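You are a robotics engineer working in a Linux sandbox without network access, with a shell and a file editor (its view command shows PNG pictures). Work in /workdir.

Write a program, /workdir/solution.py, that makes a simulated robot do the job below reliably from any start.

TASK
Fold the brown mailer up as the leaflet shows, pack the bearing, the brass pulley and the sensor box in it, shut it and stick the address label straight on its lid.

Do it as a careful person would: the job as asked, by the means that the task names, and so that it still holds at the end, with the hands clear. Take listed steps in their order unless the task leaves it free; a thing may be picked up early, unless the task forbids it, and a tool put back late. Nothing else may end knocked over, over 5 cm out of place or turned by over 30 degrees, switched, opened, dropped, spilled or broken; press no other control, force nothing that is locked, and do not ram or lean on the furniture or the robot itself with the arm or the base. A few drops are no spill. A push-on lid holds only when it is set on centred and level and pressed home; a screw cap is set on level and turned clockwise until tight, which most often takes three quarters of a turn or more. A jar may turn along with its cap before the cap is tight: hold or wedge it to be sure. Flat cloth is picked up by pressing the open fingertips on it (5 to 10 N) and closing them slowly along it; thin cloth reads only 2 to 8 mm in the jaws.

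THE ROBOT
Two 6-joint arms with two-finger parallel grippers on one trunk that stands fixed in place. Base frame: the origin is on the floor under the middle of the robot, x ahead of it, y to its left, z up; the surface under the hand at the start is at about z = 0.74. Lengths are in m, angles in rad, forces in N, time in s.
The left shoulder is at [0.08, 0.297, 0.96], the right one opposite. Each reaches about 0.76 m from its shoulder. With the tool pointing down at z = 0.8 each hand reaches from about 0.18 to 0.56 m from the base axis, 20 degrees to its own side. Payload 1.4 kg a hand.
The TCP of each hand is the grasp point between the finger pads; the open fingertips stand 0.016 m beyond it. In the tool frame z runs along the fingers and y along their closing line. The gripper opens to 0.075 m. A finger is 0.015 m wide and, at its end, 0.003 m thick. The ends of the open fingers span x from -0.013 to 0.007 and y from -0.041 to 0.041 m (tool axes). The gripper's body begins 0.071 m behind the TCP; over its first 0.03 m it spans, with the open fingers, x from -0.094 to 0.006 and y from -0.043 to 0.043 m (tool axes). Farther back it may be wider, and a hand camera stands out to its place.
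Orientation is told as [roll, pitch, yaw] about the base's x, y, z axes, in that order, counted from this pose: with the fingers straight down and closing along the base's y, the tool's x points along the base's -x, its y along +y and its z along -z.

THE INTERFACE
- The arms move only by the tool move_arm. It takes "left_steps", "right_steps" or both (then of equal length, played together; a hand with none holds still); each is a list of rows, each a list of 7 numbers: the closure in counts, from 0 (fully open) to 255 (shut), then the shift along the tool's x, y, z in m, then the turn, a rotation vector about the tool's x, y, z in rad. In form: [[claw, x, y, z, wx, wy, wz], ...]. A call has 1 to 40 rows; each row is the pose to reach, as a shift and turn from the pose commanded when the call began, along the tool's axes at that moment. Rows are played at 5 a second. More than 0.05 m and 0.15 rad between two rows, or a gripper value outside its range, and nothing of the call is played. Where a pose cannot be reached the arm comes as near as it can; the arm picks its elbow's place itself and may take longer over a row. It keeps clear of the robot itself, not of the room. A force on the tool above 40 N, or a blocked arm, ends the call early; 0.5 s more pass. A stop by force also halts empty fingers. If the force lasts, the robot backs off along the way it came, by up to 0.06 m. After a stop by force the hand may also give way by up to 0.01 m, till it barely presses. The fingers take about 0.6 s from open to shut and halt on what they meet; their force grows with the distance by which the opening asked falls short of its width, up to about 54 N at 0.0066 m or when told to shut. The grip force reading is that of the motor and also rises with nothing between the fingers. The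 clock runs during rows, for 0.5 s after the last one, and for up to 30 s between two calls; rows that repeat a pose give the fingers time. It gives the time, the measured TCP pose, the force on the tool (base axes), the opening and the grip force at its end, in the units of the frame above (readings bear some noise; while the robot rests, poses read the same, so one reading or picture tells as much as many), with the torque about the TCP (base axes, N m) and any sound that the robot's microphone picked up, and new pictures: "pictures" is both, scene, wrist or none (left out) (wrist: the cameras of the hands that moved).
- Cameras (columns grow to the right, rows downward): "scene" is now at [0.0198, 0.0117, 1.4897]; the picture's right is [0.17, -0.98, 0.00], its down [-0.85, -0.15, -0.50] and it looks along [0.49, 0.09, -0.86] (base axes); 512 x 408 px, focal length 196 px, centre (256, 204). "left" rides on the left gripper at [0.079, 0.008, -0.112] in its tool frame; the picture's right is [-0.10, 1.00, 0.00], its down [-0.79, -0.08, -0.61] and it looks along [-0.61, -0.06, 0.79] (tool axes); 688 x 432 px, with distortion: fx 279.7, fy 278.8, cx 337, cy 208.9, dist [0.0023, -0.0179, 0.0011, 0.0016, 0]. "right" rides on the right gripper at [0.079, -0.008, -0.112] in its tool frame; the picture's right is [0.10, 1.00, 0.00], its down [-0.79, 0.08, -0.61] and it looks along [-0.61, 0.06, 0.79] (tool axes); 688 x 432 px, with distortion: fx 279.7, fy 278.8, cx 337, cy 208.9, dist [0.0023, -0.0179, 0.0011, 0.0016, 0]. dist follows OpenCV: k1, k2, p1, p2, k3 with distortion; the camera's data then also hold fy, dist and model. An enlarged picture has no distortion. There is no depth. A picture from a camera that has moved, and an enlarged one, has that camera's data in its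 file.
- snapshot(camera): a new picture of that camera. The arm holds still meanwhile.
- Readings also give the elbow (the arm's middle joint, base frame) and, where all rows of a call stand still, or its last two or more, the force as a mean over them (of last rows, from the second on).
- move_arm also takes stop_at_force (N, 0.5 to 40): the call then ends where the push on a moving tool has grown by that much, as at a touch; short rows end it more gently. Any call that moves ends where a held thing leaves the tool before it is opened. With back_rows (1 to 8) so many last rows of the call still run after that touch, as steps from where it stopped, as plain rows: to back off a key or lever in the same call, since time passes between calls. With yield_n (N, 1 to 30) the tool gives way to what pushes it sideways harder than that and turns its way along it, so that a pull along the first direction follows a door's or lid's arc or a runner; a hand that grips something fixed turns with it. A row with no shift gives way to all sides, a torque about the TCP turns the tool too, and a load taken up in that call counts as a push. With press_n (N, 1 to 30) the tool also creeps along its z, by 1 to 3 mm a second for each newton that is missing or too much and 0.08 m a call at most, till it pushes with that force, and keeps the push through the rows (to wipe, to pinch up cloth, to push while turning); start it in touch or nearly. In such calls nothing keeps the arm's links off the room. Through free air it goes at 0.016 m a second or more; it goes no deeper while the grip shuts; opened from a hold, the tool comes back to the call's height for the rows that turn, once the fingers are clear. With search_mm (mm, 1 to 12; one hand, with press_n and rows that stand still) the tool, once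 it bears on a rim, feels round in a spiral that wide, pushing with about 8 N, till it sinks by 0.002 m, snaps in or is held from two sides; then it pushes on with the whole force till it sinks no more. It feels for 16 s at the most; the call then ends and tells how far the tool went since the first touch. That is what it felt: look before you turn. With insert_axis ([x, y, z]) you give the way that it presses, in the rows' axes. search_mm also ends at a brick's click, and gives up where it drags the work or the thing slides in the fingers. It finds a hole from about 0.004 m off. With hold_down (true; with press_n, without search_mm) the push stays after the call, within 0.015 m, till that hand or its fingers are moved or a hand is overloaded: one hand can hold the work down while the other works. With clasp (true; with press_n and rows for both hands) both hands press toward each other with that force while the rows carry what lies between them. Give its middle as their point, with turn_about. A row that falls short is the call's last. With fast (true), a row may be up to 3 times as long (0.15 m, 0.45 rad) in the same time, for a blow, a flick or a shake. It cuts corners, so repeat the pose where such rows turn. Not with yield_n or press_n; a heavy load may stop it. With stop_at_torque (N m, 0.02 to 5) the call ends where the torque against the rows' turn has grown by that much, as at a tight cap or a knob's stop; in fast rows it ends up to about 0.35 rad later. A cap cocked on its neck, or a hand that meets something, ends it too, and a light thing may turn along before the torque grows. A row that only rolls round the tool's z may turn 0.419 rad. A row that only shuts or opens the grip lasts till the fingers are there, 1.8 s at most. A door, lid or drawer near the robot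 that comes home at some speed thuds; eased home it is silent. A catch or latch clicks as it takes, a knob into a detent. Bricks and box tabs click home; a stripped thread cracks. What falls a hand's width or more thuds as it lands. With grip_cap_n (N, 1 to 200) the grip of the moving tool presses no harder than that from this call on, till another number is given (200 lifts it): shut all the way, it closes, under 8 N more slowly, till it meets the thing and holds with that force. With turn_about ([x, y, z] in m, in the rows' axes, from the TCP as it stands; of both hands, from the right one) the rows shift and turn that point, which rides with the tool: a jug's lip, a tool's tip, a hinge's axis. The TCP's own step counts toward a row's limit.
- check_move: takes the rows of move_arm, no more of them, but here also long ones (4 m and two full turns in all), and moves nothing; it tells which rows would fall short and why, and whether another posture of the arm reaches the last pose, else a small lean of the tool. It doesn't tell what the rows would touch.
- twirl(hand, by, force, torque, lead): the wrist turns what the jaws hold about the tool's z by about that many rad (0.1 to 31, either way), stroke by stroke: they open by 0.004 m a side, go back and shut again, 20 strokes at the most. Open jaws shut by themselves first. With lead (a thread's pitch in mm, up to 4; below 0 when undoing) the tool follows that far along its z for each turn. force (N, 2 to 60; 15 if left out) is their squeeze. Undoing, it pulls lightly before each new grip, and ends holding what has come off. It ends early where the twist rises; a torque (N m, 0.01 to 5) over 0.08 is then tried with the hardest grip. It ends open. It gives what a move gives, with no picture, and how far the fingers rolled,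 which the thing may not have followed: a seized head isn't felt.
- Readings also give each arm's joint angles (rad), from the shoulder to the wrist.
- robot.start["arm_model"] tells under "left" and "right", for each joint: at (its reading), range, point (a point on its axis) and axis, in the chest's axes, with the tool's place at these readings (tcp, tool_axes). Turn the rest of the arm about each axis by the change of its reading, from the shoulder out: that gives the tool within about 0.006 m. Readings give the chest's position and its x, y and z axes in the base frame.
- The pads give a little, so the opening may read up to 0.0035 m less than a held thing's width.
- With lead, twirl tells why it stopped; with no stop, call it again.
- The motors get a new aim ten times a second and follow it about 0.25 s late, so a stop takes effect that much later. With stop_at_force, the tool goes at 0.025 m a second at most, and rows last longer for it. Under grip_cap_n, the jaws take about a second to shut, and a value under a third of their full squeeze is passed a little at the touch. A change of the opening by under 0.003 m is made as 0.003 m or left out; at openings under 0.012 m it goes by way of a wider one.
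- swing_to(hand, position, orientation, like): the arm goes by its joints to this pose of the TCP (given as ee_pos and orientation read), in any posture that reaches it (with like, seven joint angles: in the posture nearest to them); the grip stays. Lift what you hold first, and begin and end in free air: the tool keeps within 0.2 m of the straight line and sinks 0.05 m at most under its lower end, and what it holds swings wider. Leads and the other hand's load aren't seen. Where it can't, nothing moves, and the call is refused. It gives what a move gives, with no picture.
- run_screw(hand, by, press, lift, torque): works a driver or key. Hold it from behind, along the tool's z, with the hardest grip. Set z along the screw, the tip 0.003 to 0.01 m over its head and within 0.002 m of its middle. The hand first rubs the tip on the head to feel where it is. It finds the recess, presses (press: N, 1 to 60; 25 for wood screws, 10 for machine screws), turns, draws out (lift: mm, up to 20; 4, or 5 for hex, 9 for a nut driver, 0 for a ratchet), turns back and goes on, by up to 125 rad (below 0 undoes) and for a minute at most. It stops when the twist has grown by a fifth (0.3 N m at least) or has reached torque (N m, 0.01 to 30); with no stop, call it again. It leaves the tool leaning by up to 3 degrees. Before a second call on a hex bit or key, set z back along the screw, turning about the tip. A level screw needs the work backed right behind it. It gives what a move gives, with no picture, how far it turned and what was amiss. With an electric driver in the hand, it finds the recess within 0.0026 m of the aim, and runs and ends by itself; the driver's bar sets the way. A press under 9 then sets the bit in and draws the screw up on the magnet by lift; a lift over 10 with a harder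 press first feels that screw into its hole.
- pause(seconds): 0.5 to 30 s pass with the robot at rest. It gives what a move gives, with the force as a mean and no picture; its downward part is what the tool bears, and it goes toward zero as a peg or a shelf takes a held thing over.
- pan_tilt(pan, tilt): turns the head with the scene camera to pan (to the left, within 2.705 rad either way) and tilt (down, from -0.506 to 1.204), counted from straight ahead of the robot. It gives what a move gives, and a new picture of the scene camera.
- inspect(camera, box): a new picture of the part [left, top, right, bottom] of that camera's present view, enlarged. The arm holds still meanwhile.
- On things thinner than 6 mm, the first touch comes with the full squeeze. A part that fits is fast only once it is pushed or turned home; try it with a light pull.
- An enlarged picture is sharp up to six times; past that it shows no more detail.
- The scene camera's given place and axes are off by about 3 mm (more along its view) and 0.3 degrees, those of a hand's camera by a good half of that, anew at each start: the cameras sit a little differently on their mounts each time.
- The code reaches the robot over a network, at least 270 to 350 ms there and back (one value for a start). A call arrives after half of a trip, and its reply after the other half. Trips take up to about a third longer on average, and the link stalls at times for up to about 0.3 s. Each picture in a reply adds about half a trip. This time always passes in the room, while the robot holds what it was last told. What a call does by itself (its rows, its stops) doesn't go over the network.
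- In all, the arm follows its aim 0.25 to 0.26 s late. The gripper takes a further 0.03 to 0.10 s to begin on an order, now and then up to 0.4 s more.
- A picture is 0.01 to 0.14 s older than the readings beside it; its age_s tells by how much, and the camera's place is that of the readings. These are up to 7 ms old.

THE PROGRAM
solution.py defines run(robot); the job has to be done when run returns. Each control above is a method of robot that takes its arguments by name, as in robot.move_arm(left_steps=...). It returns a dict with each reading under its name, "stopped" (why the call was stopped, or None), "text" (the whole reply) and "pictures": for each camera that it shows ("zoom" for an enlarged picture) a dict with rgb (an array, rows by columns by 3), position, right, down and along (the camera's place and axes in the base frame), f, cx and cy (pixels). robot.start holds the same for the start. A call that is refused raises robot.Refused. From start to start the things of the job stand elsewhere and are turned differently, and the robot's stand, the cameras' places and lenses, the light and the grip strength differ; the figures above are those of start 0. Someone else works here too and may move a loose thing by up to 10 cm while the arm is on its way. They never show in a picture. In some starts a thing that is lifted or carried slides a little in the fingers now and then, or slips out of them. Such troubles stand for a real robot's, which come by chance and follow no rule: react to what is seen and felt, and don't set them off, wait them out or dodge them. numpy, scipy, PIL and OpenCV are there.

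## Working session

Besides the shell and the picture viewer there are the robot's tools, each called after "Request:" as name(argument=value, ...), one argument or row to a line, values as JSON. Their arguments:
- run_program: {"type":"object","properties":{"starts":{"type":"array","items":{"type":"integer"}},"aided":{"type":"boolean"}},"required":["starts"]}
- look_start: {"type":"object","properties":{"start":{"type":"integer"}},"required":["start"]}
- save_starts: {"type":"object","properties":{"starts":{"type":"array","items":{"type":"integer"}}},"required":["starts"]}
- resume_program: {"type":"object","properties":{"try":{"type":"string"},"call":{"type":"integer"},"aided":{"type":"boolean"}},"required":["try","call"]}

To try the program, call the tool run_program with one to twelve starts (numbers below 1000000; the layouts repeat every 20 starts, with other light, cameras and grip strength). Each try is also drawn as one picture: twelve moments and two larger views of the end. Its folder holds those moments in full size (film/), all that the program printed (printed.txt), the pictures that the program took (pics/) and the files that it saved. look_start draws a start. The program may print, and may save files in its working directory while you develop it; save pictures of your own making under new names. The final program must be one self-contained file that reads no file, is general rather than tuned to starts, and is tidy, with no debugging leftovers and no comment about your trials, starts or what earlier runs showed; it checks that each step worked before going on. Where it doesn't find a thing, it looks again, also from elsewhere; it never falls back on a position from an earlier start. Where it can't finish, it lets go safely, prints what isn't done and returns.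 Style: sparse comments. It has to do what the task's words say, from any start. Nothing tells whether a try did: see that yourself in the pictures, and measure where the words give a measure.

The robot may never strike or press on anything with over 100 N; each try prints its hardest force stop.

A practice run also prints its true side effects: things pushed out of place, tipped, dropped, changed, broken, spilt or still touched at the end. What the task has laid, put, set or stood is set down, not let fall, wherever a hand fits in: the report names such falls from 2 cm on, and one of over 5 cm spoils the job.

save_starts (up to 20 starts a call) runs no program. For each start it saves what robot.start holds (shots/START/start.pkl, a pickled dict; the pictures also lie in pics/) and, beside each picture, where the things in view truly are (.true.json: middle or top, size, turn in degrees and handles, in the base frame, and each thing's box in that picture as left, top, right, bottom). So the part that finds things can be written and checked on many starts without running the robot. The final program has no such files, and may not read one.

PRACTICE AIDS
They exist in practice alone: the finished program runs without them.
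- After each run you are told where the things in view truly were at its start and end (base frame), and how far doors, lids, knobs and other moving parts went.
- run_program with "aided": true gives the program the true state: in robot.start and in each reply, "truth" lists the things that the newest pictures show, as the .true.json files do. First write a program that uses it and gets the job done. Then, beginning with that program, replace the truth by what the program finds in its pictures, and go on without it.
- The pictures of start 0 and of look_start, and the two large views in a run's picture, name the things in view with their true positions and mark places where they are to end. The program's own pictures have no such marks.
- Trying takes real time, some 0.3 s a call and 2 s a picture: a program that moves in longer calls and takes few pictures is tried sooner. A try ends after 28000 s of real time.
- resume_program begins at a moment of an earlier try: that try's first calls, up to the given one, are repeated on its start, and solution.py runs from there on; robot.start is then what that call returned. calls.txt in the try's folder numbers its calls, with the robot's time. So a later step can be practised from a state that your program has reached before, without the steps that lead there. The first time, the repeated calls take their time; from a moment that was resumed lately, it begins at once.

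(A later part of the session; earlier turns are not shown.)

```bash
cd /workdir; ls; ls src dev runs | head -120; wc -l src/*.py
```

```text
__pycache__
dev
lg
mk
pics
runs
shots
solution.py
src
start0
wz
dev:
an1.py
an2.py
base.py
cal.pkl
chk.py
chk1.py
chk2.py
dp.py
fake.py
lay.py
model.py
mont.py
mot.py
opt.py
opt2.py
tools.py
vis0.py

runs:
002_start1
003_start0
004_start0
005_start0
006_start0
007_start0
008_start0
009_start0
010_start14
011_start14
012_start14
013_start0
013_start13
013_start14
014_start1
014_start15
014_start21
015_start14
015_start17
015_start19
016_start4
016_start6
017_start4
018_start1
019_start4
020_start4
021_start1
021_start15
022_start1
023_start1
024_start1
025_start1
026_start1
027_start1
028_start1
029_start1
030_start1
031_start1
032_start1
033_start1
034_start1
035_start1
036_start1
037_start1
038_start1
039_start1
040_start1
041_start1
042_start1
043_start1
044_start1
045_start1
046_start1
047_start1
048_start1
049_start1
050_start1
051_start1
052_start1
053_start1
054_start1
055_start1
056_start1
057_start1
058_start1
059_start1
060_start1
061_start1
062_start1
063_start1

src:
a_core.py
b_see.py
c_fold.py
e1.py
e2.py
e3.py
e4.py
e5.py
e6.py
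e7.py
e8.py
x_dbg.py
  260 src/a_core.py
  166 src/b_see.py
  389 src/c_fold.py
   96 src/e1.py
   86 src/e2.py
  102 src/e3.py
   88 src/e4.py
   63 src/e5.py
   26 src/e6.py
   27 src/e7.py
   24 src/e8.py
  161 src/x_dbg.py
 1488 total
```

```bash
cd /workdir; cat src/a_core.py
```

```text
import re

import cv2
import numpy as np
from scipy.optimize import least_squares
from scipy.spatial.transform import Rotation

X, Y, Z = np.eye(3)
MM = 0.001
DEG = np.pi / 180
TABLE = 0.74
HANDS = ('left', 'right')
SIDE = {'left': 1, 'right': -1}
OTHER = {'left': 'right', 'right': 'left'}


class Failed(Exception):
    pass


# ---------------------------------------------------------------- geometry

DOWN = np.diag([-1.0, 1.0, -1.0])


def rot(v):
    return Rotation.from_rotvec(v).as_matrix()


def rotvec(R):
    return Rotation.from_matrix(R).as_rotvec()


def unit(v):
    return np.asarray(v, float) / np.linalg.norm(v)


def wrap(a, period=2 * np.pi):
    return (a + period / 2) % period - period / 2


def heading(a):
    return np.array([np.cos(a), np.sin(a), 0.0])


def tool(yaw=0.0, lean=None, by=0.0):
    """Fingers down and turned by yaw, then the hand's body leant toward `lean`."""
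    R = rot(Z * yaw) @ DOWN
    return R if lean is None else rot(np.cross(Z, unit(lean)) * by) @ R


# ---------------------------------------------------------------- arm model

TIP = 0.016
OPEN = 0.075
WRIST = np.array([-0.044, 0.0, -0.1663 - TIP])
UPPER, FORE, CRANK, HAND = 0.264, 0.2522, 0.2402, 0.074
LIMITS = np.array([[-2.58, 3.02], [-1.536, 2.059], [0.035, 3.054],
                   [-1.536, 1.536], [-1.536, 1.536], [-2.059, 2.059]])
STIFFNESS = np.array([70.0, 75.0, 65.0, 10.0, 10.0, 10.0])


def shoulder(h):
    return np.array([0.06, 0.3 * SIDE[h], 0.96])


def forward(h, q):
    """Fingertip place, tool axes, and each joint's point and axis."""
    f = heading(-SIDE[h] * q[0])
    n = np.array([-f[1], f[0], 0.0])

    def link(a):
        return np.sin(a) * f + np.cos(a) * Z

    pitch = q[1] + q[2] + q[3]
    s = shoulder(h) + 0.02 * f
    e = s + UPPER * link(q[1])
    w = e + FORE * link(q[1] + q[2] - CRANK)
    p = w + HAND * link(pitch)
    z = np.cos(q[4]) * link(pitch) + np.sin(q[4]) * n
    a = link(pitch - np.pi / 2)
    x = -np.cos(q[5]) * a - np.sin(q[5]) * np.cross(z, a)
    R = np.column_stack([x, np.cross(z, x), z])
    return p - R @ WRIST, R, np.array([shoulder(h), s, e, w, p, p]), np.array([-SIDE[h] * Z, n, n, n, a, z])


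def inverse(h, p, R):
    """Joint angles and their least margin to a limit (negative: out of reach)."""
    w = p + R @ WRIST - shoulder(h)
    az = np.arctan2(w[1], w[0])
    f = heading(az)
    z = R[:, 2]
    pitch = np.arctan2(z @ f, z[2]) % (2 * np.pi)
    e = np.sin(pitch) * Z - np.cos(pitch) * f
    a = w @ f - 0.02 - HAND * np.sin(pitch), w[2] - HAND * np.cos(pitch)
    d = np.hypot(*a)
    bend = np.arccos(np.clip((d * d - UPPER ** 2 - FORE ** 2) / (2 * UPPER * FORE), -1, 1))
    lift = np.arctan2(*a) - np.arctan2(FORE * np.sin(bend), UPPER + FORE * np.cos(bend))
    q = np.array([-SIDE[h] * az, lift, bend + CRANK, pitch - lift - bend - CRANK,
                  np.arcsin(np.clip(z[1] * f[0] - z[0] * f[1], -1, 1)),
                  np.arctan2(R[:, 1] @ e, -R[:, 0] @ e)])
    return q, min((q - LIMITS[:, 0]).min(), (LIMITS[:, 1] - q).min(), 8 * (UPPER + FORE - d))


class Aim:
    """Where the point between the fingertips is to be, with the opening and the push to exert."""

    def __init__(self, p, R, gap, push=(0, 0, 0), twist=(0, 0, 0)):
        self.p, self.R, self.gap = np.array(p, float), R, gap
        self.push, self.twist = np.array(push, float), np.array(twist, float)

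    def but(self, shift=0.0, **new):
        a = Aim(**{**vars(self), **new})
        a.p = a.p + shift
        return a

    def toward(self, b, t):
        def mix(u, v):
            return u + (v - u) * t
        return Aim(mix(self.p, b.p), self.R @ rot(rotvec(self.R.T @ b.R) * t), mix(self.gap, b.gap),
                   mix(self.push, b.push), mix(self.twist, b.twist))


class Arms:
    """Moves the soft arms in true coordinates, allowing for joint errors and joint springs."""

    def __init__(self, robot):
        self.robot = robot
        self.reply = robot.start
        self.offset = {h: np.zeros(6) for h in HANDS}
        self.trim = {h: np.zeros(6) for h in HANDS}
        self.sent, self.aim = {}, {}
        self.clicked = False
        for h in HANDS:
            self.resync(h, self.gap(h))

    def read(self, h):
        R = Rotation.from_euler('xyz', self.reply[h + '_orientation']).as_matrix() @ DOWN
        return np.array(self.reply[h + '_ee_pos']) + TIP * R[:, 2], R

    def joints(self, h):
        return inverse(h, *self.read(h))[0]

    def pose(self, h):
        return forward(h, self.joints(h) + self.offset[h])[:2]

    def gap(self, h):
        return self.reply[h + '_finger_gap']

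    def force(self, h):
        return np.array(self.reply[h + '_ft_force'])

    def resync(self, h, gap):
        self.sent[h] = self.read(h)
        self.aim[h] = Aim(*self.pose(h), gap)
        self.trim[h] = np.zeros(6)

    def command(self, h, a):
        q = inverse(h, a.p, a.R)[0]
        _, _, points, axes = forward(h, q)
        load = np.cross(axes, a.p - points) @ a.push + axes @ a.twist
        q = q - self.offset[h] + self.trim[h] + load / STIFFNESS
        p, R = forward(h, np.clip(q, LIMITS[:, 0] + 0.01, LIMITS[:, 1] - 0.01))[:2]
        return p, R

    def swing(self, h, a):
        self.trim[h] = np.zeros(6)
        p, R = self.command(h, a)
        self.reply = self.robot.swing_to(hand=h, position=(p - TIP * R[:, 2]).tolist(),
                                         orientation=Rotation.from_matrix(R @ DOWN).as_euler('xyz').tolist())
        self.sent[h], self.aim[h] = (p, R), a.but(gap=self.aim[h].gap)

    def count(self, h, a, b, step, turn):
        was, now = self.command(h, a), self.command(h, b)
        n = max(np.linalg.norm(b.p - a.p) / step, np.linalg.norm(now[0] - was[0]) / 0.04,
                np.linalg.norm(rotvec(was[1].T @ now[1])) / turn, np.linalg.norm(b.push - a.push) / 5)
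        return max(1, int(np.ceil(n - 1e-6)))

    def plan(self, ways, step, turn):
        """Rows for each hand; ways with equally many aims keep in step."""
        legs = {h: list(zip([self.aim[h]] + way[:-1], way)) for h, way in ways.items()}
        counts = {h: [self.count(h, a, b, step, turn) for a, b in legs[h]] for h in ways}
        if len(set(map(len, ways.values()))) == 1:
            counts = dict.fromkeys(ways, np.max(list(counts.values()), 0))
        rows = {h: [] for h in ways}
        for h in ways:
            p, R = self.sent[h]
            for (a, b), n in zip(legs[h], counts[h]):
                for k in range(1, n + 1):
                    c = a.toward(b, k / n)
                    q, Q = self.command(h, c)
                    spin = rotvec(R.T @ Q)
                    far = np.linalg.norm(q - p) + TIP * np.linalg.norm(spin)
                    m = int(max(far / 0.048, np.linalg.norm(spin) / 0.145)) + 1
                    rows[h] += [(c, p + (q - p) * j / m, R @ rot(spin * j / m)) for j in range(1, m + 1)]
                    p, R = q, Q
        return rows

    def play(self, rows, pictures, options):
        """Sends the rows; returns how many of them were played before a stop, or None if there was none."""
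        n = max(map(len, rows.values()))
        for r in rows.values():
            r += r[-1:] * (n - len(r))
        for i in range(0, n, 40):
            steps = {}
            for h, r in rows.items():
                p, R = self.sent[h]
                steps[h + '_steps'] = [
                    [int(round(255 * np.clip(1 - a.gap / OPEN, 0, 1)))]
                    + (R.T @ (q - TIP * Q[:, 2] - p) + TIP * Z).tolist() + rotvec(R.T @ Q).tolist()
                    for a, q, Q in r[i:i + 40]]
            self.reply = self.robot.move_arm(pictures=pictures if i + 40 >= n else 'none', **steps, **options)
            stop = self.reply['stopped']
            self.clicked |= 'click' in self.reply['text']
            row = re.search(r'row (\d+)', stop or '')
            last = min(n, i + (int(row[1]) if row else 40)) - 1
            short = [line for line in self.reply['text'].split('\n') if 'short by' in line]
            for h, r in rows.items():
                self.aim[h], self.sent[h] = r[last][0], r[last][1:]
            for h in HANDS:
                if stop or any(line.startswith(h) for line in short):
                    self.sent[h] = self.read(h)
            if short or stop:  #DBG
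                print('!!', (stop or '')[:90], last, 'of', n, [l[:5] + l[56:220] for l in short])  #DBG
            if stop:
                return last
        return None

    def go(self, ways, step=0.035, turn=0.135, pictures='none', resume=2, **options):
        """Plays a list of aims for each hand given; after a stop the pushes are taken up again, a little eased."""
        rows = self.plan(ways, step, turn)
        done = self.play(rows, pictures, options)
        if done is None:
            return True
        hit = [h for h in HANDS if h + ' hand' in self.reply['stopped']]
        was = dict(self.aim)
        for h in HANDS:
            self.resync(h, was[h].gap)
        if not resume:
            return False

        def eased(h, a):
            return a.but(push=a.push * 0.8) if h in hit and np.linalg.norm(a.push) > 9 else a

        again = {h: [was[h].but(push=was[h].push / 5), eased(h, was[h])] for h in HANDS if h in ways or was[h].push.any()}
        for h in again:
            again[h] += [eased(h, a) for a, _, _ in rows[h][done:]] if h in ways else again[h][-1:] * (max(map(len, rows.values())) - done)
        return self.go(again, step, turn, pictures, resume - 1, **options)

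    def settle(self, *hands, within=1.2 * MM, tries=2, **options):
        """Trims away the lag that friction leaves in free air."""
        for _ in range(tries):
            off = [h for h in hands if np.linalg.norm(self.pose(h)[0] - self.aim[h].p) > within]
            if not off:
                return
            for h in off:
                a = self.aim[h]
                lag = inverse(h, a.p, a.R)[0] - self.offset[h] - self.joints(h)
                self.trim[h] = np.clip(self.trim[h] + lag, -0.025, 0.025)
            self.go({h: [self.aim[h]] for h in off}, **options)
```

```bash
cd /workdir; cat src/c_fold.py
```

```text
# ---------------------------------------------------------------- folding

def polar(angle):
    return np.array([np.cos(angle * DEG), np.sin(angle * DEG)])


def span(a, b, step):
    return np.linspace(a, b, int(np.ceil(abs(b - a) / step)) + 1)


def blend(t, keys):
    return np.array([np.interp(t, list(keys), column) for column in zip(*keys.values())])


class Folder:
    """Folds the mailer. Places are in mm: toward the hand's own side, toward the lid, and up."""

    def __init__(self, arms, box):
        self.arms, self.box = arms, box
        self.rise = {h: 0.0 for h in HANDS}

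    def axes(self, h):
        return self.box.R * [-SIDE[h], 1, 1]

    def place(self, h, at, R, gap, push, finger):
        """The aim that puts the middle of the fingertips, or the tip toward `finger`, at this place."""
        M = self.axes(h)
        lever = np.zeros(3) if finger is None else R[:, 1] * np.sign(R[:, 1] @ M @ finger) * gap * MM / 2
        p = self.box.centre + M @ at * MM + Z * self.rise[h]
        return Aim(p - lever, R, gap * MM, M @ push, np.cross(lever, M @ push))

    def aim(self, h, at, pose, gap=0, push=(0, 0, 0), finger=None):
        """pose: the camera's turn from the front to the hand's own side, then the leans to that side and the front."""
        yaw, out, front = np.array(pose) * DEG
        lean = self.axes(h) @ [np.tan(out), 1e-9 - np.tan(front), 0]
        R = tool(self.box.yaw + np.pi / 2 - SIDE[h] * yaw, lean, np.arctan(np.linalg.norm(lean)))
        corner = max(4 * R[2, 0], -6 * R[2, 0]) + 2.5 * abs(R[2, 1])
        return self.place(h, at + corner * Z, R, gap, push, finger)

    def slanted(self, h, at, up, edge, push=(0, 0, 0), gap=0, finger=None):
        """Fingers that slant along `up`, their pads along `edge` and the camera away from it."""
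        M, up = self.axes(h), unit(up)
        x = M @ unit((up @ edge) * up - edge)
        return self.place(h, at, np.column_stack([x, np.cross(x, M @ up), -M @ up]), gap, push, finger)

    def touched(self, h, sunk=3):
        """Takes the height at which the fingertip bears as the true one."""
        a = self.arms.aim[h]
        self.rise[h] += np.clip(self.arms.pose(h)[0][2] - a.p[2] - sunk * MM - 0.1 * MM * a.push[2], -8 * MM, 8 * MM)

    def hold(self, h, u, v, pose, force=18):
        a = self.aim(h, (u, v, 2.6), pose)
        return [a.but(Z * z * MM) for z in (70, 22, 11, 7, 3.5, 0)] + [a.but(push=-Z * f) for f in (1, 2, 4, force)]

    def land(self, h, at, pose, gap=0, finger=None):
        a = self.aim(h, (*at, 0), pose, gap, finger=finger)
        return ([a.but(Z * z * MM) for z in (70, 22, 11, 7, 3.5, 0, -3)]
                + [self.aim(h, (*at, -3), pose, gap, (0, 0, -f), finger) for f in (1, 2, 4)])

    def clear(self, h, by=0.07):
        a = self.arms.aim[h].but(push=0 * Z, twist=0 * Z)
        return [a, a.but(Z * by)]

    def pry(self, h, hinge, length, pose, thrust, lift, angle):
        """Presses a pad on the edge of a flat panel and turns the panel up by friction."""
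        A = self.arms
        hinge = np.array([*hinge, 0.0])

        def at(t, out=0.0, push=(0, 0), spin=(0, 0)):
            c, s = polar(t)
            radial, across = s * Z + c * X, c * Z - s * X
            f = -push[0] * X - push[1] * Z - spin[0] * radial + spin[1] * across
            return self.aim(h, hinge + (length + out) * radial, pose, 70, f, X)

        def turning(angles):
            return [at(t, spin=(thrust * (1 - t / 300), lift * min(1, 0.15 + t / 12))) for t in angles]

        first = 390 / length
        for attempt in range(5):
            if attempt:
                A.go({h: [at(12), at(12, 11)] + self.land(h, (hinge + (length + 11) * X)[:2], pose, 70, X)[2:]})
            self.touched(h)
            way = [at(0, s, (f, 5)) for s, f in ((10, 1), (10, 2), (8, 3), (4, 3.5), (0, 3.5), (0, 4.5))]
            way += [at(0, 0, (f, 5)) for f in span(5.5, max(5.5, thrust), 2)]
            way += [at(0, 0, (thrust, down)) for down in (3, 1, 0)]
            A.go({h: way + turning(first * np.array([0.12, 0.37, 0.62, 1]))})
            self.note('edge', h, OTHER[h])
            if (at(0).p - A.pose(h)[0]) @ self.axes(h) @ X < 0.022:
                break
        return turning(span(1.6 * first, angle, 0.9 * first)), [at(angle - 8, spin=(thrust / 3, lift / 3)), at(angle - 15, 2), at(angle - 15, 14)]

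    def pinch(self, h, grip, wide, force):
        """Comes from the side to a panel that has been turned up a little, and shuts the jaws on it."""
        side, under = self.axes(h) @ X, grip.R[:, 1] * SIDE[h]
        way = [grip.but(side * u * MM + Z * z * MM - under * 0.008, gap=wide * MM + 0.016)
               for u, z in ((36, 30), (36, 8), (34, 0), (22, 0), (10, 0))]
        self.arms.go({h: way + [grip.but(gap=wide * MM)] + [grip] * 5}, grip_cap_n=force)

    def on_ear(self, h, wall, push=0.0):
        """The aim for jaws that hold a front ear, with the front wall at this angle."""
        c, s = polar(wall)
        t, n = np.array([0, -c, s]), np.array([0, s, c])
        up = unit([0.64 - 0.12 * s, 0.2, 0.75])
        w = unit(up - (up @ t) * t)
        return self.slanted(h, (85, -51.5, 1.3) + 36 * t + 17 * w, up, -t, push * (n - 0.5 * X))

    def front_wall(self, h):
        """Turns up an ear and lifts the front wall by it."""
        A, o = self.arms, OTHER[h]
        pose = (-5, 7, 4)
        A.go({h: [self.aside(h)] + self.land(h, (144, -72), pose, 70, X), o: self.hold(o, 36, -24, (50, 32, -4), 21)})
        up, off = self.pry(h, (85, -72), 48.3, pose, 6, 3, 48)
        A.go({h: up + up[-1:] + off})
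        self.pinch(h, self.on_ear(h, 0), 24, 18)
        self.note('ear pinched', h, o, look=(85, -70))
        way = [self.on_ear(h, t, min(7, t / 3)) for t in span(6, 56, 7)]
        A.go({h: way + way[-1:]})
        self.note('lifted', h, o, look=(85, -70))
        free = self.on_ear(h, 24).but(gap=0.024)
        A.go({h: [self.on_ear(h, 38, 2), self.on_ear(h, 24), free, free, free.but(-free.R[:, 2] * 0.04)]}, grip_cap_n=200)

    def on_wall(self, h, wall, gap=0, push=(0, 0), depth=24, u=72):
        """The aim for jaws astride the end of the front wall, the outer pad on its top edge."""
        t, n = np.array([0, *polar(180 - wall)]), np.array([0, *polar(90 - wall)])
        hand = np.array([0, *polar(180 - max(wall, 72))])
        slant = np.interp(wall, (40, 76), (32, 41)) * DEG
        p = (u, -51.5, 1.3) + 54 * t - depth * hand - 1.3 * n * (gap > 0)
        return self.slanted(h, np.maximum(p, (0, -200, 6)), np.cos(slant) * hand + np.sin(slant) * X, -X, (0, *push), gap, -Y)

    def front_over(self, h):
        """Gets behind the front wall, pushes it up, then grips it and bends it over."""
        A, o = self.arms, OTHER[h]
        start = self.on_wall(h, 15, 70).but(-self.axes(h) @ Y * 0.012)
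        way = [self.aim(h, (115, -85, 80), (45, 28, 8), 70), start.but(Z * 0.055), start.but(Z * 0.015), start]
        way += [self.on_wall(h, 18, 70, (2, 0)), self.on_wall(h, 20, 70, (5, 1))]
        for t in span(26, 76, 8):
            thrust, across = np.interp(t, (35, 70), (4.5, 0)), np.interp(t, (20, 34, 76), (1.5, 4.5, 5.5))
            push = across * polar(90 - t) - thrust * polar(180 - t)
            way.append(self.on_wall(h, t, np.interp(t, (30, 76), (70, 34)), push, np.interp(t, (35, 76), (20, 24))))
        A.go({h: way + way[-1:]})
        self.note('pushed', h, o, look=(0, -51))
        A.go({h: [self.on_wall(h, 76, 20, (4, 0)), self.on_wall(h, 78, 0, (2, -1))] + [self.on_wall(h, 80, 0, (0, -3))] * 4})
        self.note('gripped', h, o, look=(0, -51))
        A.go({o: self.clear(o, 0.03) + [self.aside(o)]})
        way = [self.on_wall(h, t, 0, (0, -5)).but(twist=-0.3 * self.box.u) for t in span(86, 144, 8)]
        A.go({h: way + way[-1:]})
        self.note('bent', h, look=(0, -51))
        free = self.on_wall(h, 82).but(gap=0.03)
        way = [self.on_wall(h, t, 0, (0, -3)) for t in span(130, 82, 12)]
        A.go({h: way + [free, free, free.but(Z * 0.05)]})
        self.note('released', h, look=(0, -51))

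    def on_wing(self, h, wall, push=(0, 0)):
        """The aim for jaws that hold a wing, with the back wall and the lid at this angle."""
        t = np.array([0, *polar(min(wall * 1.04, 137))])
        up = unit([0.66, -0.28, 0.7])
        p = np.array([77, *((51.5, 1.3) + 53 * polar(wall))]) + 58 * t + 30 * unit(up - (up @ t) * t) - 8 * up
        return self.slanted(h, p, up, t, (0, *push))

    def press_wall(self, h, end, wall, force=0.0, above=0.0):
        """The aim for a fingertip on the outside of the back (end 1) or front (end -1) wall, bent far over."""
        v, z = (51.5, 1.3) + 43 * polar(wall) + 1.3 * polar(wall - 90)
        return self.aim(h, (45, v * end, z + above), (90, 28, -15 * end), 0, (0, 0, -force))

    def back_wall(self, h):
        """Turns up a wing of the lid, and by it bends the back wall over."""
        A, o = self.arms, OTHER[h]
        pose = (-10, 6, 18)
        A.go({h: self.land(h, (133, 166), pose, 70, X), o: self.clear(o, 0.04) + self.hold(o, 55, 150, (35, 24, 24))})
        up, off = self.pry(h, (77, 166), 45, pose, 6.5, 3.5, 55)
        A.go({h: up + up[-1:] + off})
        self.pinch(h, self.on_wing(h, 0), 28, 14)
        self.note('wing pinched', h, o)
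        A.go({o: self.clear(o, 0.05) + self.hold(o, 40, 5, (80, 21, 3), 21)})
        way = [self.on_wing(h, t, min(3.5, t / 6) * polar(90 + t)) for t in span(6, 74, 10)]
        A.go({h: way + [self.on_wing(h, t) for t in (62, 50, 38)]})
        A.go({o: self.clear(o, 0.06) + self.hold(o, 132, -5, (-15, 32, 6), 22)})
        self.note('moved', h, o)
        way = [self.on_wing(h, t, t / 32 * polar(np.interp(t, (0, 105, 136), (90, 195, 265)))).but(-Z * 0.004 * (t < 110))
               for t in span(50, 136, 10)]
        A.go({h: way + way[-1:]})
        self.note('wall 136', h, o, look=(0, 51))
        beside = self.aim(o, (145, 15, 65), (30, 32, -8))
        A.go({o: self.clear(o, 0.02) + [beside, self.press_wall(o, 1, 135, 0, 35), self.press_wall(o, 1, 135, 0, 5)]})
        self.note('beside', h, o, look=(0, 51))
        A.go({h: [self.on_wing(h, t, (0, -2)) for t in (138, 143, 148, 153, 156)],
              o: [self.press_wall(o, 1, t, f) for t, f in ((138, 1), (143, 3), (148, 6), (153, 9), (156, 9))]})
        self.note('pressed', h, o, look=(0, 51))
        A.go({h: [self.on_wing(h, t, (0, -2)) for t in (159, 162, 162)],
              o: [self.press_wall(o, 1, t, f) for t, f in ((159, 11), (162, 13), (162, 13))]})
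        self.note('pressed', h, o, look=(0, 51))
        A.go({h: [self.on_wing(h, t, (0, -2)) for t in (165, 168, 168)],
              o: [self.press_wall(o, 1, t, f) for t, f in ((165, 15), (168, 17), (168, 17))]})
        self.note('pressed', h, o, look=(0, 51))
        A.go({h: [self.on_wing(h, t, (0, -2.5)) for t in (160, 148, 136, 136, 136)],
              o: [self.press_wall(o, 1, 160, 8), self.press_wall(o, 1, 148, 2), self.press_wall(o, 1, 135), self.press_wall(o, 1, 135, 0, 35), beside]})
        A.go({o: [self.aside(o)]})
        way = [self.on_wing(h, t, (0, (90 - t) / 15)) for t in span(126, 90, 12)]
        free = way[-1].but(gap=0.03)
        A.go({h: way + [free, free, free.but(-free.R[:, 2] * 0.05)]}, grip_cap_n=200)
        self.note('released', h, o, look=(0, 51))

    def steady(self, h, box):
        """Grips the front wall, slides the mailer to a new place and presses it down there."""
        def at(wall, gap=0, down=0):
            return self.on_wall(h, wall, gap, (0, -down), 26, 56)
        wide = at(82).but(gap=0.04)
        way = [self.aside(h), wide.but(Z * 0.05), wide] + [at(82)] * 4
        self.box = box
        self.arms.go({h: way + [at(84)] * 2 + [at(86, 0, 4), at(88, 0, 16)]}, step=0.02)

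    def aside(self, h):
        return self.aim(h, (165, -20, 110), (30, 15, 8))

    def ear(self, h, end):
        """Sweeps an ear of the back (end 1) or front (end -1) wall round till it nearly meets its wall."""
        A = self.arms
        poses = ({-30: (10, 52, 24), 30: (10, 52, 34), 68: (15, 52, 38), 85: (45, 47, 38), 100: (75, 46, 32), 115: (90, 44, 26)}
                 if end > 0 else {0: (55, 28, 18), 75: (75, 32, 10), 150: (82, 45, -5)})

        def at(t, r=36, push=0.0):
            u, v = (85, 56 if end > 0 else 53) + r * polar(-t) + 4 * polar(90 - t)
            f = push * polar(-90 - t)
            return self.aim(h, (u, v * end, 19 if end > 0 else 14), blend(t, poses), 0, (f[0], f[1] * end, 0))

        side = self.axes(h) @ X
        start = at(-30, 42)
        A.go({h: [start.but(side * 0.04 + Z * 0.06), start.but(side * 0.03 + Z * 0.01), start]})
        self.note('ear start', h)
        way = [at(t, 38, max(0, t / 110, (t - 110) / 16)) for t in span(-10, 156, 15)]
        A.go({h: way + way[-1:]})
        self.note('ear over', h, look=(85, 0))
        way = [at(t) for t in span(135, 75, 20)]
        A.go({h: way + [way[-1].but(side * 0.03 + Z * 0.05)]})
        self.note('ear free', h, look=(85, 0))

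    def upright(self, h):
        """Pulls the back wall upright by its ear."""
        def at(wall, gap=0, push=0, u=85):
            v, z = (51.5, 1.3) + 30 * polar(wall) + 25 * polar(wall + 90)
            return self.aim(h, (u, v, z - 3), (0, 0, wall - 47), gap, (0, -push / 4, -push)).but(twist=self.box.u * push / 35)
        A = self.arms
        wide = at(72, 50, u=88)
        A.go({h: [wide.but(Z * 0.06 - self.box.v * 0.02), wide.but(Z * 0.02), wide, at(72, 20)] + [at(72)] * 4}, grip_cap_n=200)
        A.go({h: [at(77, 0, 3), at(83, 0, 6), at(89, 0, 9)] + [at(94, 0, 11)] * 3})
        self.note('ear down', h, look=(85, 0))
        free = at(90, 30)
        A.go({h: [at(90, 0, 3), at(90)] + [free] * 3 + [free.but(Z * 0.05 - self.box.v * 0.03)]})
        self.note('let go', h, look=(85, 0))

    def let_go(self, h, gap=0.03, by=0.07):
        a = self.arms.aim[h].but(push=0 * Z, twist=0 * Z)
        self.arms.go({h: [a] + [a.but(gap=gap)] * 3 + [a.but(-a.R[:, 2] * by, gap=gap), self.aside(h)]}, grip_cap_n=200)

    def side_top(self, h):
        """Turns up the inner wall of a side and bends it well over."""
        A, v, pose = self.arms, -30, (-6, 6, 20)
        A.go({h: self.land(h, (212, v), pose, 70, X)})
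        way = self.pry(h, (125, v), 75.5, pose, 4, 2, 30)[0]
        way += [self.aim(h, (u, v, z), pose, 70, (-f, 0, 0), X) for u, z, f in ((170, 42, 2), (150, 44, 1.5), (128, 44, 1.5), (112, 41, 1))]
        way += [self.aim(h, (105, v, 34), pose, 70, (-0.5, 0, -1), X)] * 2
        A.go({h: way})
        self.note('top bent', h, look=(120, 0))
        A.go({h: [self.aim(h, (u, v, z), pose, 70, finger=X) for u, z in ((118, 52), (140, 70), (165, 85))]})
        self.note('top free', h, look=(120, 0))

    def side_wall(self, h):
        """Shovels the outer wall up, then squeezes the inner wall down over the ears till its tab is in the slot."""
        A, v = self.arms, -20

        def at(u, z, out, gap, push=(0, 0)):
            return self.aim(h, (u, v, z), (0, out, 22), gap, (push[0], 0, push[1]), X)

        way = [at(185, 50, 42, 75)] + self.land(h, (160, v), (0, 42, 22), 75, X)[1:]
        A.go({h: way})
        self.touched(h)
        way = [at(u, 0, 42, 75, (-f, -1.5)) for u, f in ((156, 1), (150, 2), (144, 3), (140, 4), (139, 5))]
        for t in (3, 7, 12, *span(19, 92, 10)):
            thrust, across = np.interp(t, (20, 60), (5, 0.5)), np.interp(t, (0, 25, 90), (0.5, 3, 4))
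            u, z = (88.3, 1.3) + np.interp(t, (10, 50), (50, 43)) * polar(t) + 2 * polar(t - 90)
            way.append(at(u, z, 42, 75, across * polar(t + 90) - thrust * polar(t)))
        A.go({h: way + way[-1:]})
        self.note('side up', h, look=(85, 0))

    def side_down(self, h):
        """Squeezes the inner wall down over the ears, then drags it lower till its tab clicks into the slot."""
        A, v = self.arms, -20

        def at(u, z, out, gap, push=(0, 0)):
            return self.aim(h, (u, v, z), (0, out, 22), gap, (push[0], 0, push[1]), X)

        A.go({h: [at(90, z, out, gap, (-f, -d)) for z, out, gap, f, d in (
            (44, 40, 56, 4, 0), (44, 34, 44, 4, 0), (40, 27, 42, 3.5, 0.5), (35, 20, 40, 3, 1.5), (26, 10, 38, 2, 3), (18, 2, 36, 1, 3))]})
        A.clicked = False
        for attempt in range(4):
            A.go({h: [self.on_side(h, 30, 0, 19, -10)] * 2 + [self.on_side(h, 0, 0, 19, -10)] * 5
                  + [self.on_side(h, 0, 0, 19, out) for out in (-4, 3, 3, 0, 0)]}, grip_cap_n=200)
            self.note('squeezed', h, look=(85, 0))
            if A.gap(h) < 0.012:
                way = [self.on_side(h, 0, 4 + roll / 2 + 2 * attempt, 19, -roll).but(twist=SIDE[h] * self.box.v * roll / 8.5)
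                       for roll in (4, 8, 12, 15, 15, 15)]
                A.go({h: way})
                self.note('rolled', h, look=(85, 0))
                A.go({h: [way[-1].but(gap=0.012), way[2].but(gap=0.02), self.on_side(h, 30, 0, 19, -8), self.on_side(h, 30)]})
                if A.clicked:
                    return
        raise Failed('a side wall does not latch')

    def on_side(self, h, gap=0, down=0, z=26, out=0):
        return self.aim(h, (85 - out / 2, -20, z), (0, out, 22), gap, (0, 0, -down))

    def hold_side(self, h, box=None):
        """Grips a finished side wall, slides the mailer to a new place and presses it down there."""
        self.arms.go({h: [self.on_side(h, 30)] + [self.on_side(h)] * 5}, grip_cap_n=200)
        self.box = box or self.box
        way = [self.on_side(h, 0, f).but(twist=SIDE[h] * self.box.v * f / 30) for f in (0, 0, 4, 12)]
        self.arms.go({h: way}, step=0.02)

    def by_wing(self, h, u, v, gap, push=(0, 0, 0), z=110):
        """The aim for jaws that come from the side, astride the upright lid; the left ones pass under the tuck flap."""
        up, edge = ((0.83, 0.03, 0.56), -Z) if h == 'left' else ((0.76, -0.03, 0.65), Z)
        return self.slanted(h, (u, 53 + v, z), up, edge, push, gap)

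    def hold_lid(self, h):
        way = [self.aside(h), self.by_wing(h, 150, 0, 44, z=150), self.by_wing(h, 125, 0, 44), self.by_wing(h, 56, 0, 44)]
        self.arms.go({h: way + [self.by_wing(h, 56, 0, 0)] * 6 + [self.by_wing(h, 56, 0, 0, (0, 0, -7))]}, grip_cap_n=200)

    def wing(self, h):
        """Sweeps a wing forward with one finger, then squeezes it so far that it springs back square."""
        def at(u, v, push=(0, 0)):
            return self.by_wing(h, u, v + 27, 54, (*push, 0))

        A = self.arms
        A.go({h: [self.by_wing(h, 145, 0, 54, z=125), at(145, 22), at(113, 20), at(112, 0, (0, -1)), at(106, -17, (-1, -1.5)),
                  at(95, -28, (-1.5, -1)), at(78, -32, (-2, 0)), at(64, -31, (-2, 0.5)), at(52, -27, (-2, 0))]})
        self.note('wing over', h, OTHER[h], look=(85, 50))
        A.go({h: [self.by_wing(h, 51, -7, 17, (-1, 0, 0))] * 5}, grip_cap_n=200)
        self.note('wing squeezed', h, OTHER[h], look=(85, 50))
        A.go({h: [self.by_wing(h, u, -8, 44, z=z) for u, z in ((52, 110), (56, 110), (85, 110), (110, 125))] + [self.aside(h)]})
        self.note('wing free', h, OTHER[h], look=(85, 50))

    def on_lid(self, h, lid, along, over=0.0, gap=0, push=(0, 0), lean=None, finger=None):
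        """The aim for jaws at the lid's far edge; `lid` is its slope, `along` and `over` count from its hinge."""
        t, n = np.array([0, *polar(180 - lid)]), np.array([0, *polar(90 - lid)])
        hand = t if lean is None else np.array([0, *polar(90 + lean)])
        return self.slanted(h, (20, 52.3, 54.5) + along * t + over * n, hand + 0.85 * X, -X, push[0] * t + push[1] * n, gap, finger)

    def squeeze_flap(self, h):
        way = [self.on_lid(h, 89, along, 1.5, gap, (-f, 0), finger=Y) for along, gap, f in ((92, 38, 9), (84, 32, 10), (78, 24, 9), (78, 10, 5))]
        self.arms.go({h: way + [self.on_lid(h, 89, 78, -2, 0, (-3, 0))] * 5}, grip_cap_n=200)
        self.note('flap squeezed', h, look=(0, 50))

    def flap(self, h):
        """Pushes the tuck flap over with one finger while the other hand holds the lid."""
        A, o = self.arms, OTHER[h]
        start = self.on_lid(h, 89, 132, 18, 50, finger=-Y)
        A.go({h: [self.aside(h).but(Z * 0.09), start.but(self.axes(h) @ [0.07, 0, 0.04]), start]})
        held, way, hold = A.aim[o], [], []
        for up, front, down, push in ((32, 2, 0, 2), (32, 12, 0, 5), (30, 20, 1, 6.5), (26, 27, 2.5, 6.5), (18, 34, 5, 5.5), (7, 37, 7.5, 3), (-4, 36, 9, 0.5)):
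            way += [self.on_lid(h, 89, 100 + up, -front, 50, (-down, -push), finger=-Y)] * 2
            hold += [held.but(push=held.push + self.box.v * push / 2)] * 2
        A.go({h: way[:8], o: hold[:8]})
        self.note('flap half', h, o, look=(0, 50))
        A.go({h: way[8:], o: hold[8:]})
        self.note('flap over', h, o, look=(0, 50))
        self.squeeze_flap(h)
        A.go({h: [self.on_lid(h, 89, along, 1.5, gap, (-f, 0), finger=Y) for along, gap, f in
                  ((78, 12, 0), (80, 36, 0), (92, 40, 0), (108, 30, 0), (108, 11, 0), (103, 11, 0), (100, 11, 2), (100, 11, 6))]})
        self.note('flap free', h, o, look=(0, 50))

    def shut(self, h):
        """Grips the folded tuck flap, lowers the lid by it and lets the flap spring out behind the front wall."""
        A = self.arms
        A.go({h: [self.on_lid(h, 89, along, 1.5, gap, finger=Y) for along, gap in ((100, 11), (110, 11), (110, 38), (110, 38), (98, 38))]})
        self.squeeze_flap(h)
        way = [self.on_lid(h, t, 78, -2, 0, (-1, (t - 90) / 24)) for t in span(80, 37, 10)]
        A.go({h: way + way[-1:]})
        self.note('lowered', h, look=(0, 0))
        A.go({h: [self.on_lid(h, t, 78, 1.3, gap, (0, -3), lean, Y) for t, lean, gap in
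                  ((31, 52, 11), (26, 48, 15), (21, 45, 18), (15, 42, 21), (15, 42, 21))]})
        self.note('entered', h, look=(0, 0))
        A.go({h: [self.on_lid(h, t, 78, 1.3, gap, (0, -3.5), lean, Y) for t, lean, gap in ((14, 30, 31), (13, 15, 44), (12, 8, 56))]})
        self.note('unrolled', h, look=(0, 0))
        A.go({h: [self.on_lid(h, t, 78, 1.3, 56, (0, -f), 8, Y) for t, f in ((10, 5), (4, 7), (0, 9), (-1, 10), (-1, 10))]})
        self.note('home', h, look=(0, 0))
        A.go({h: self.clear(h) + [self.aside(h)]})
        self.note('off', h, look=(0, 0))
```

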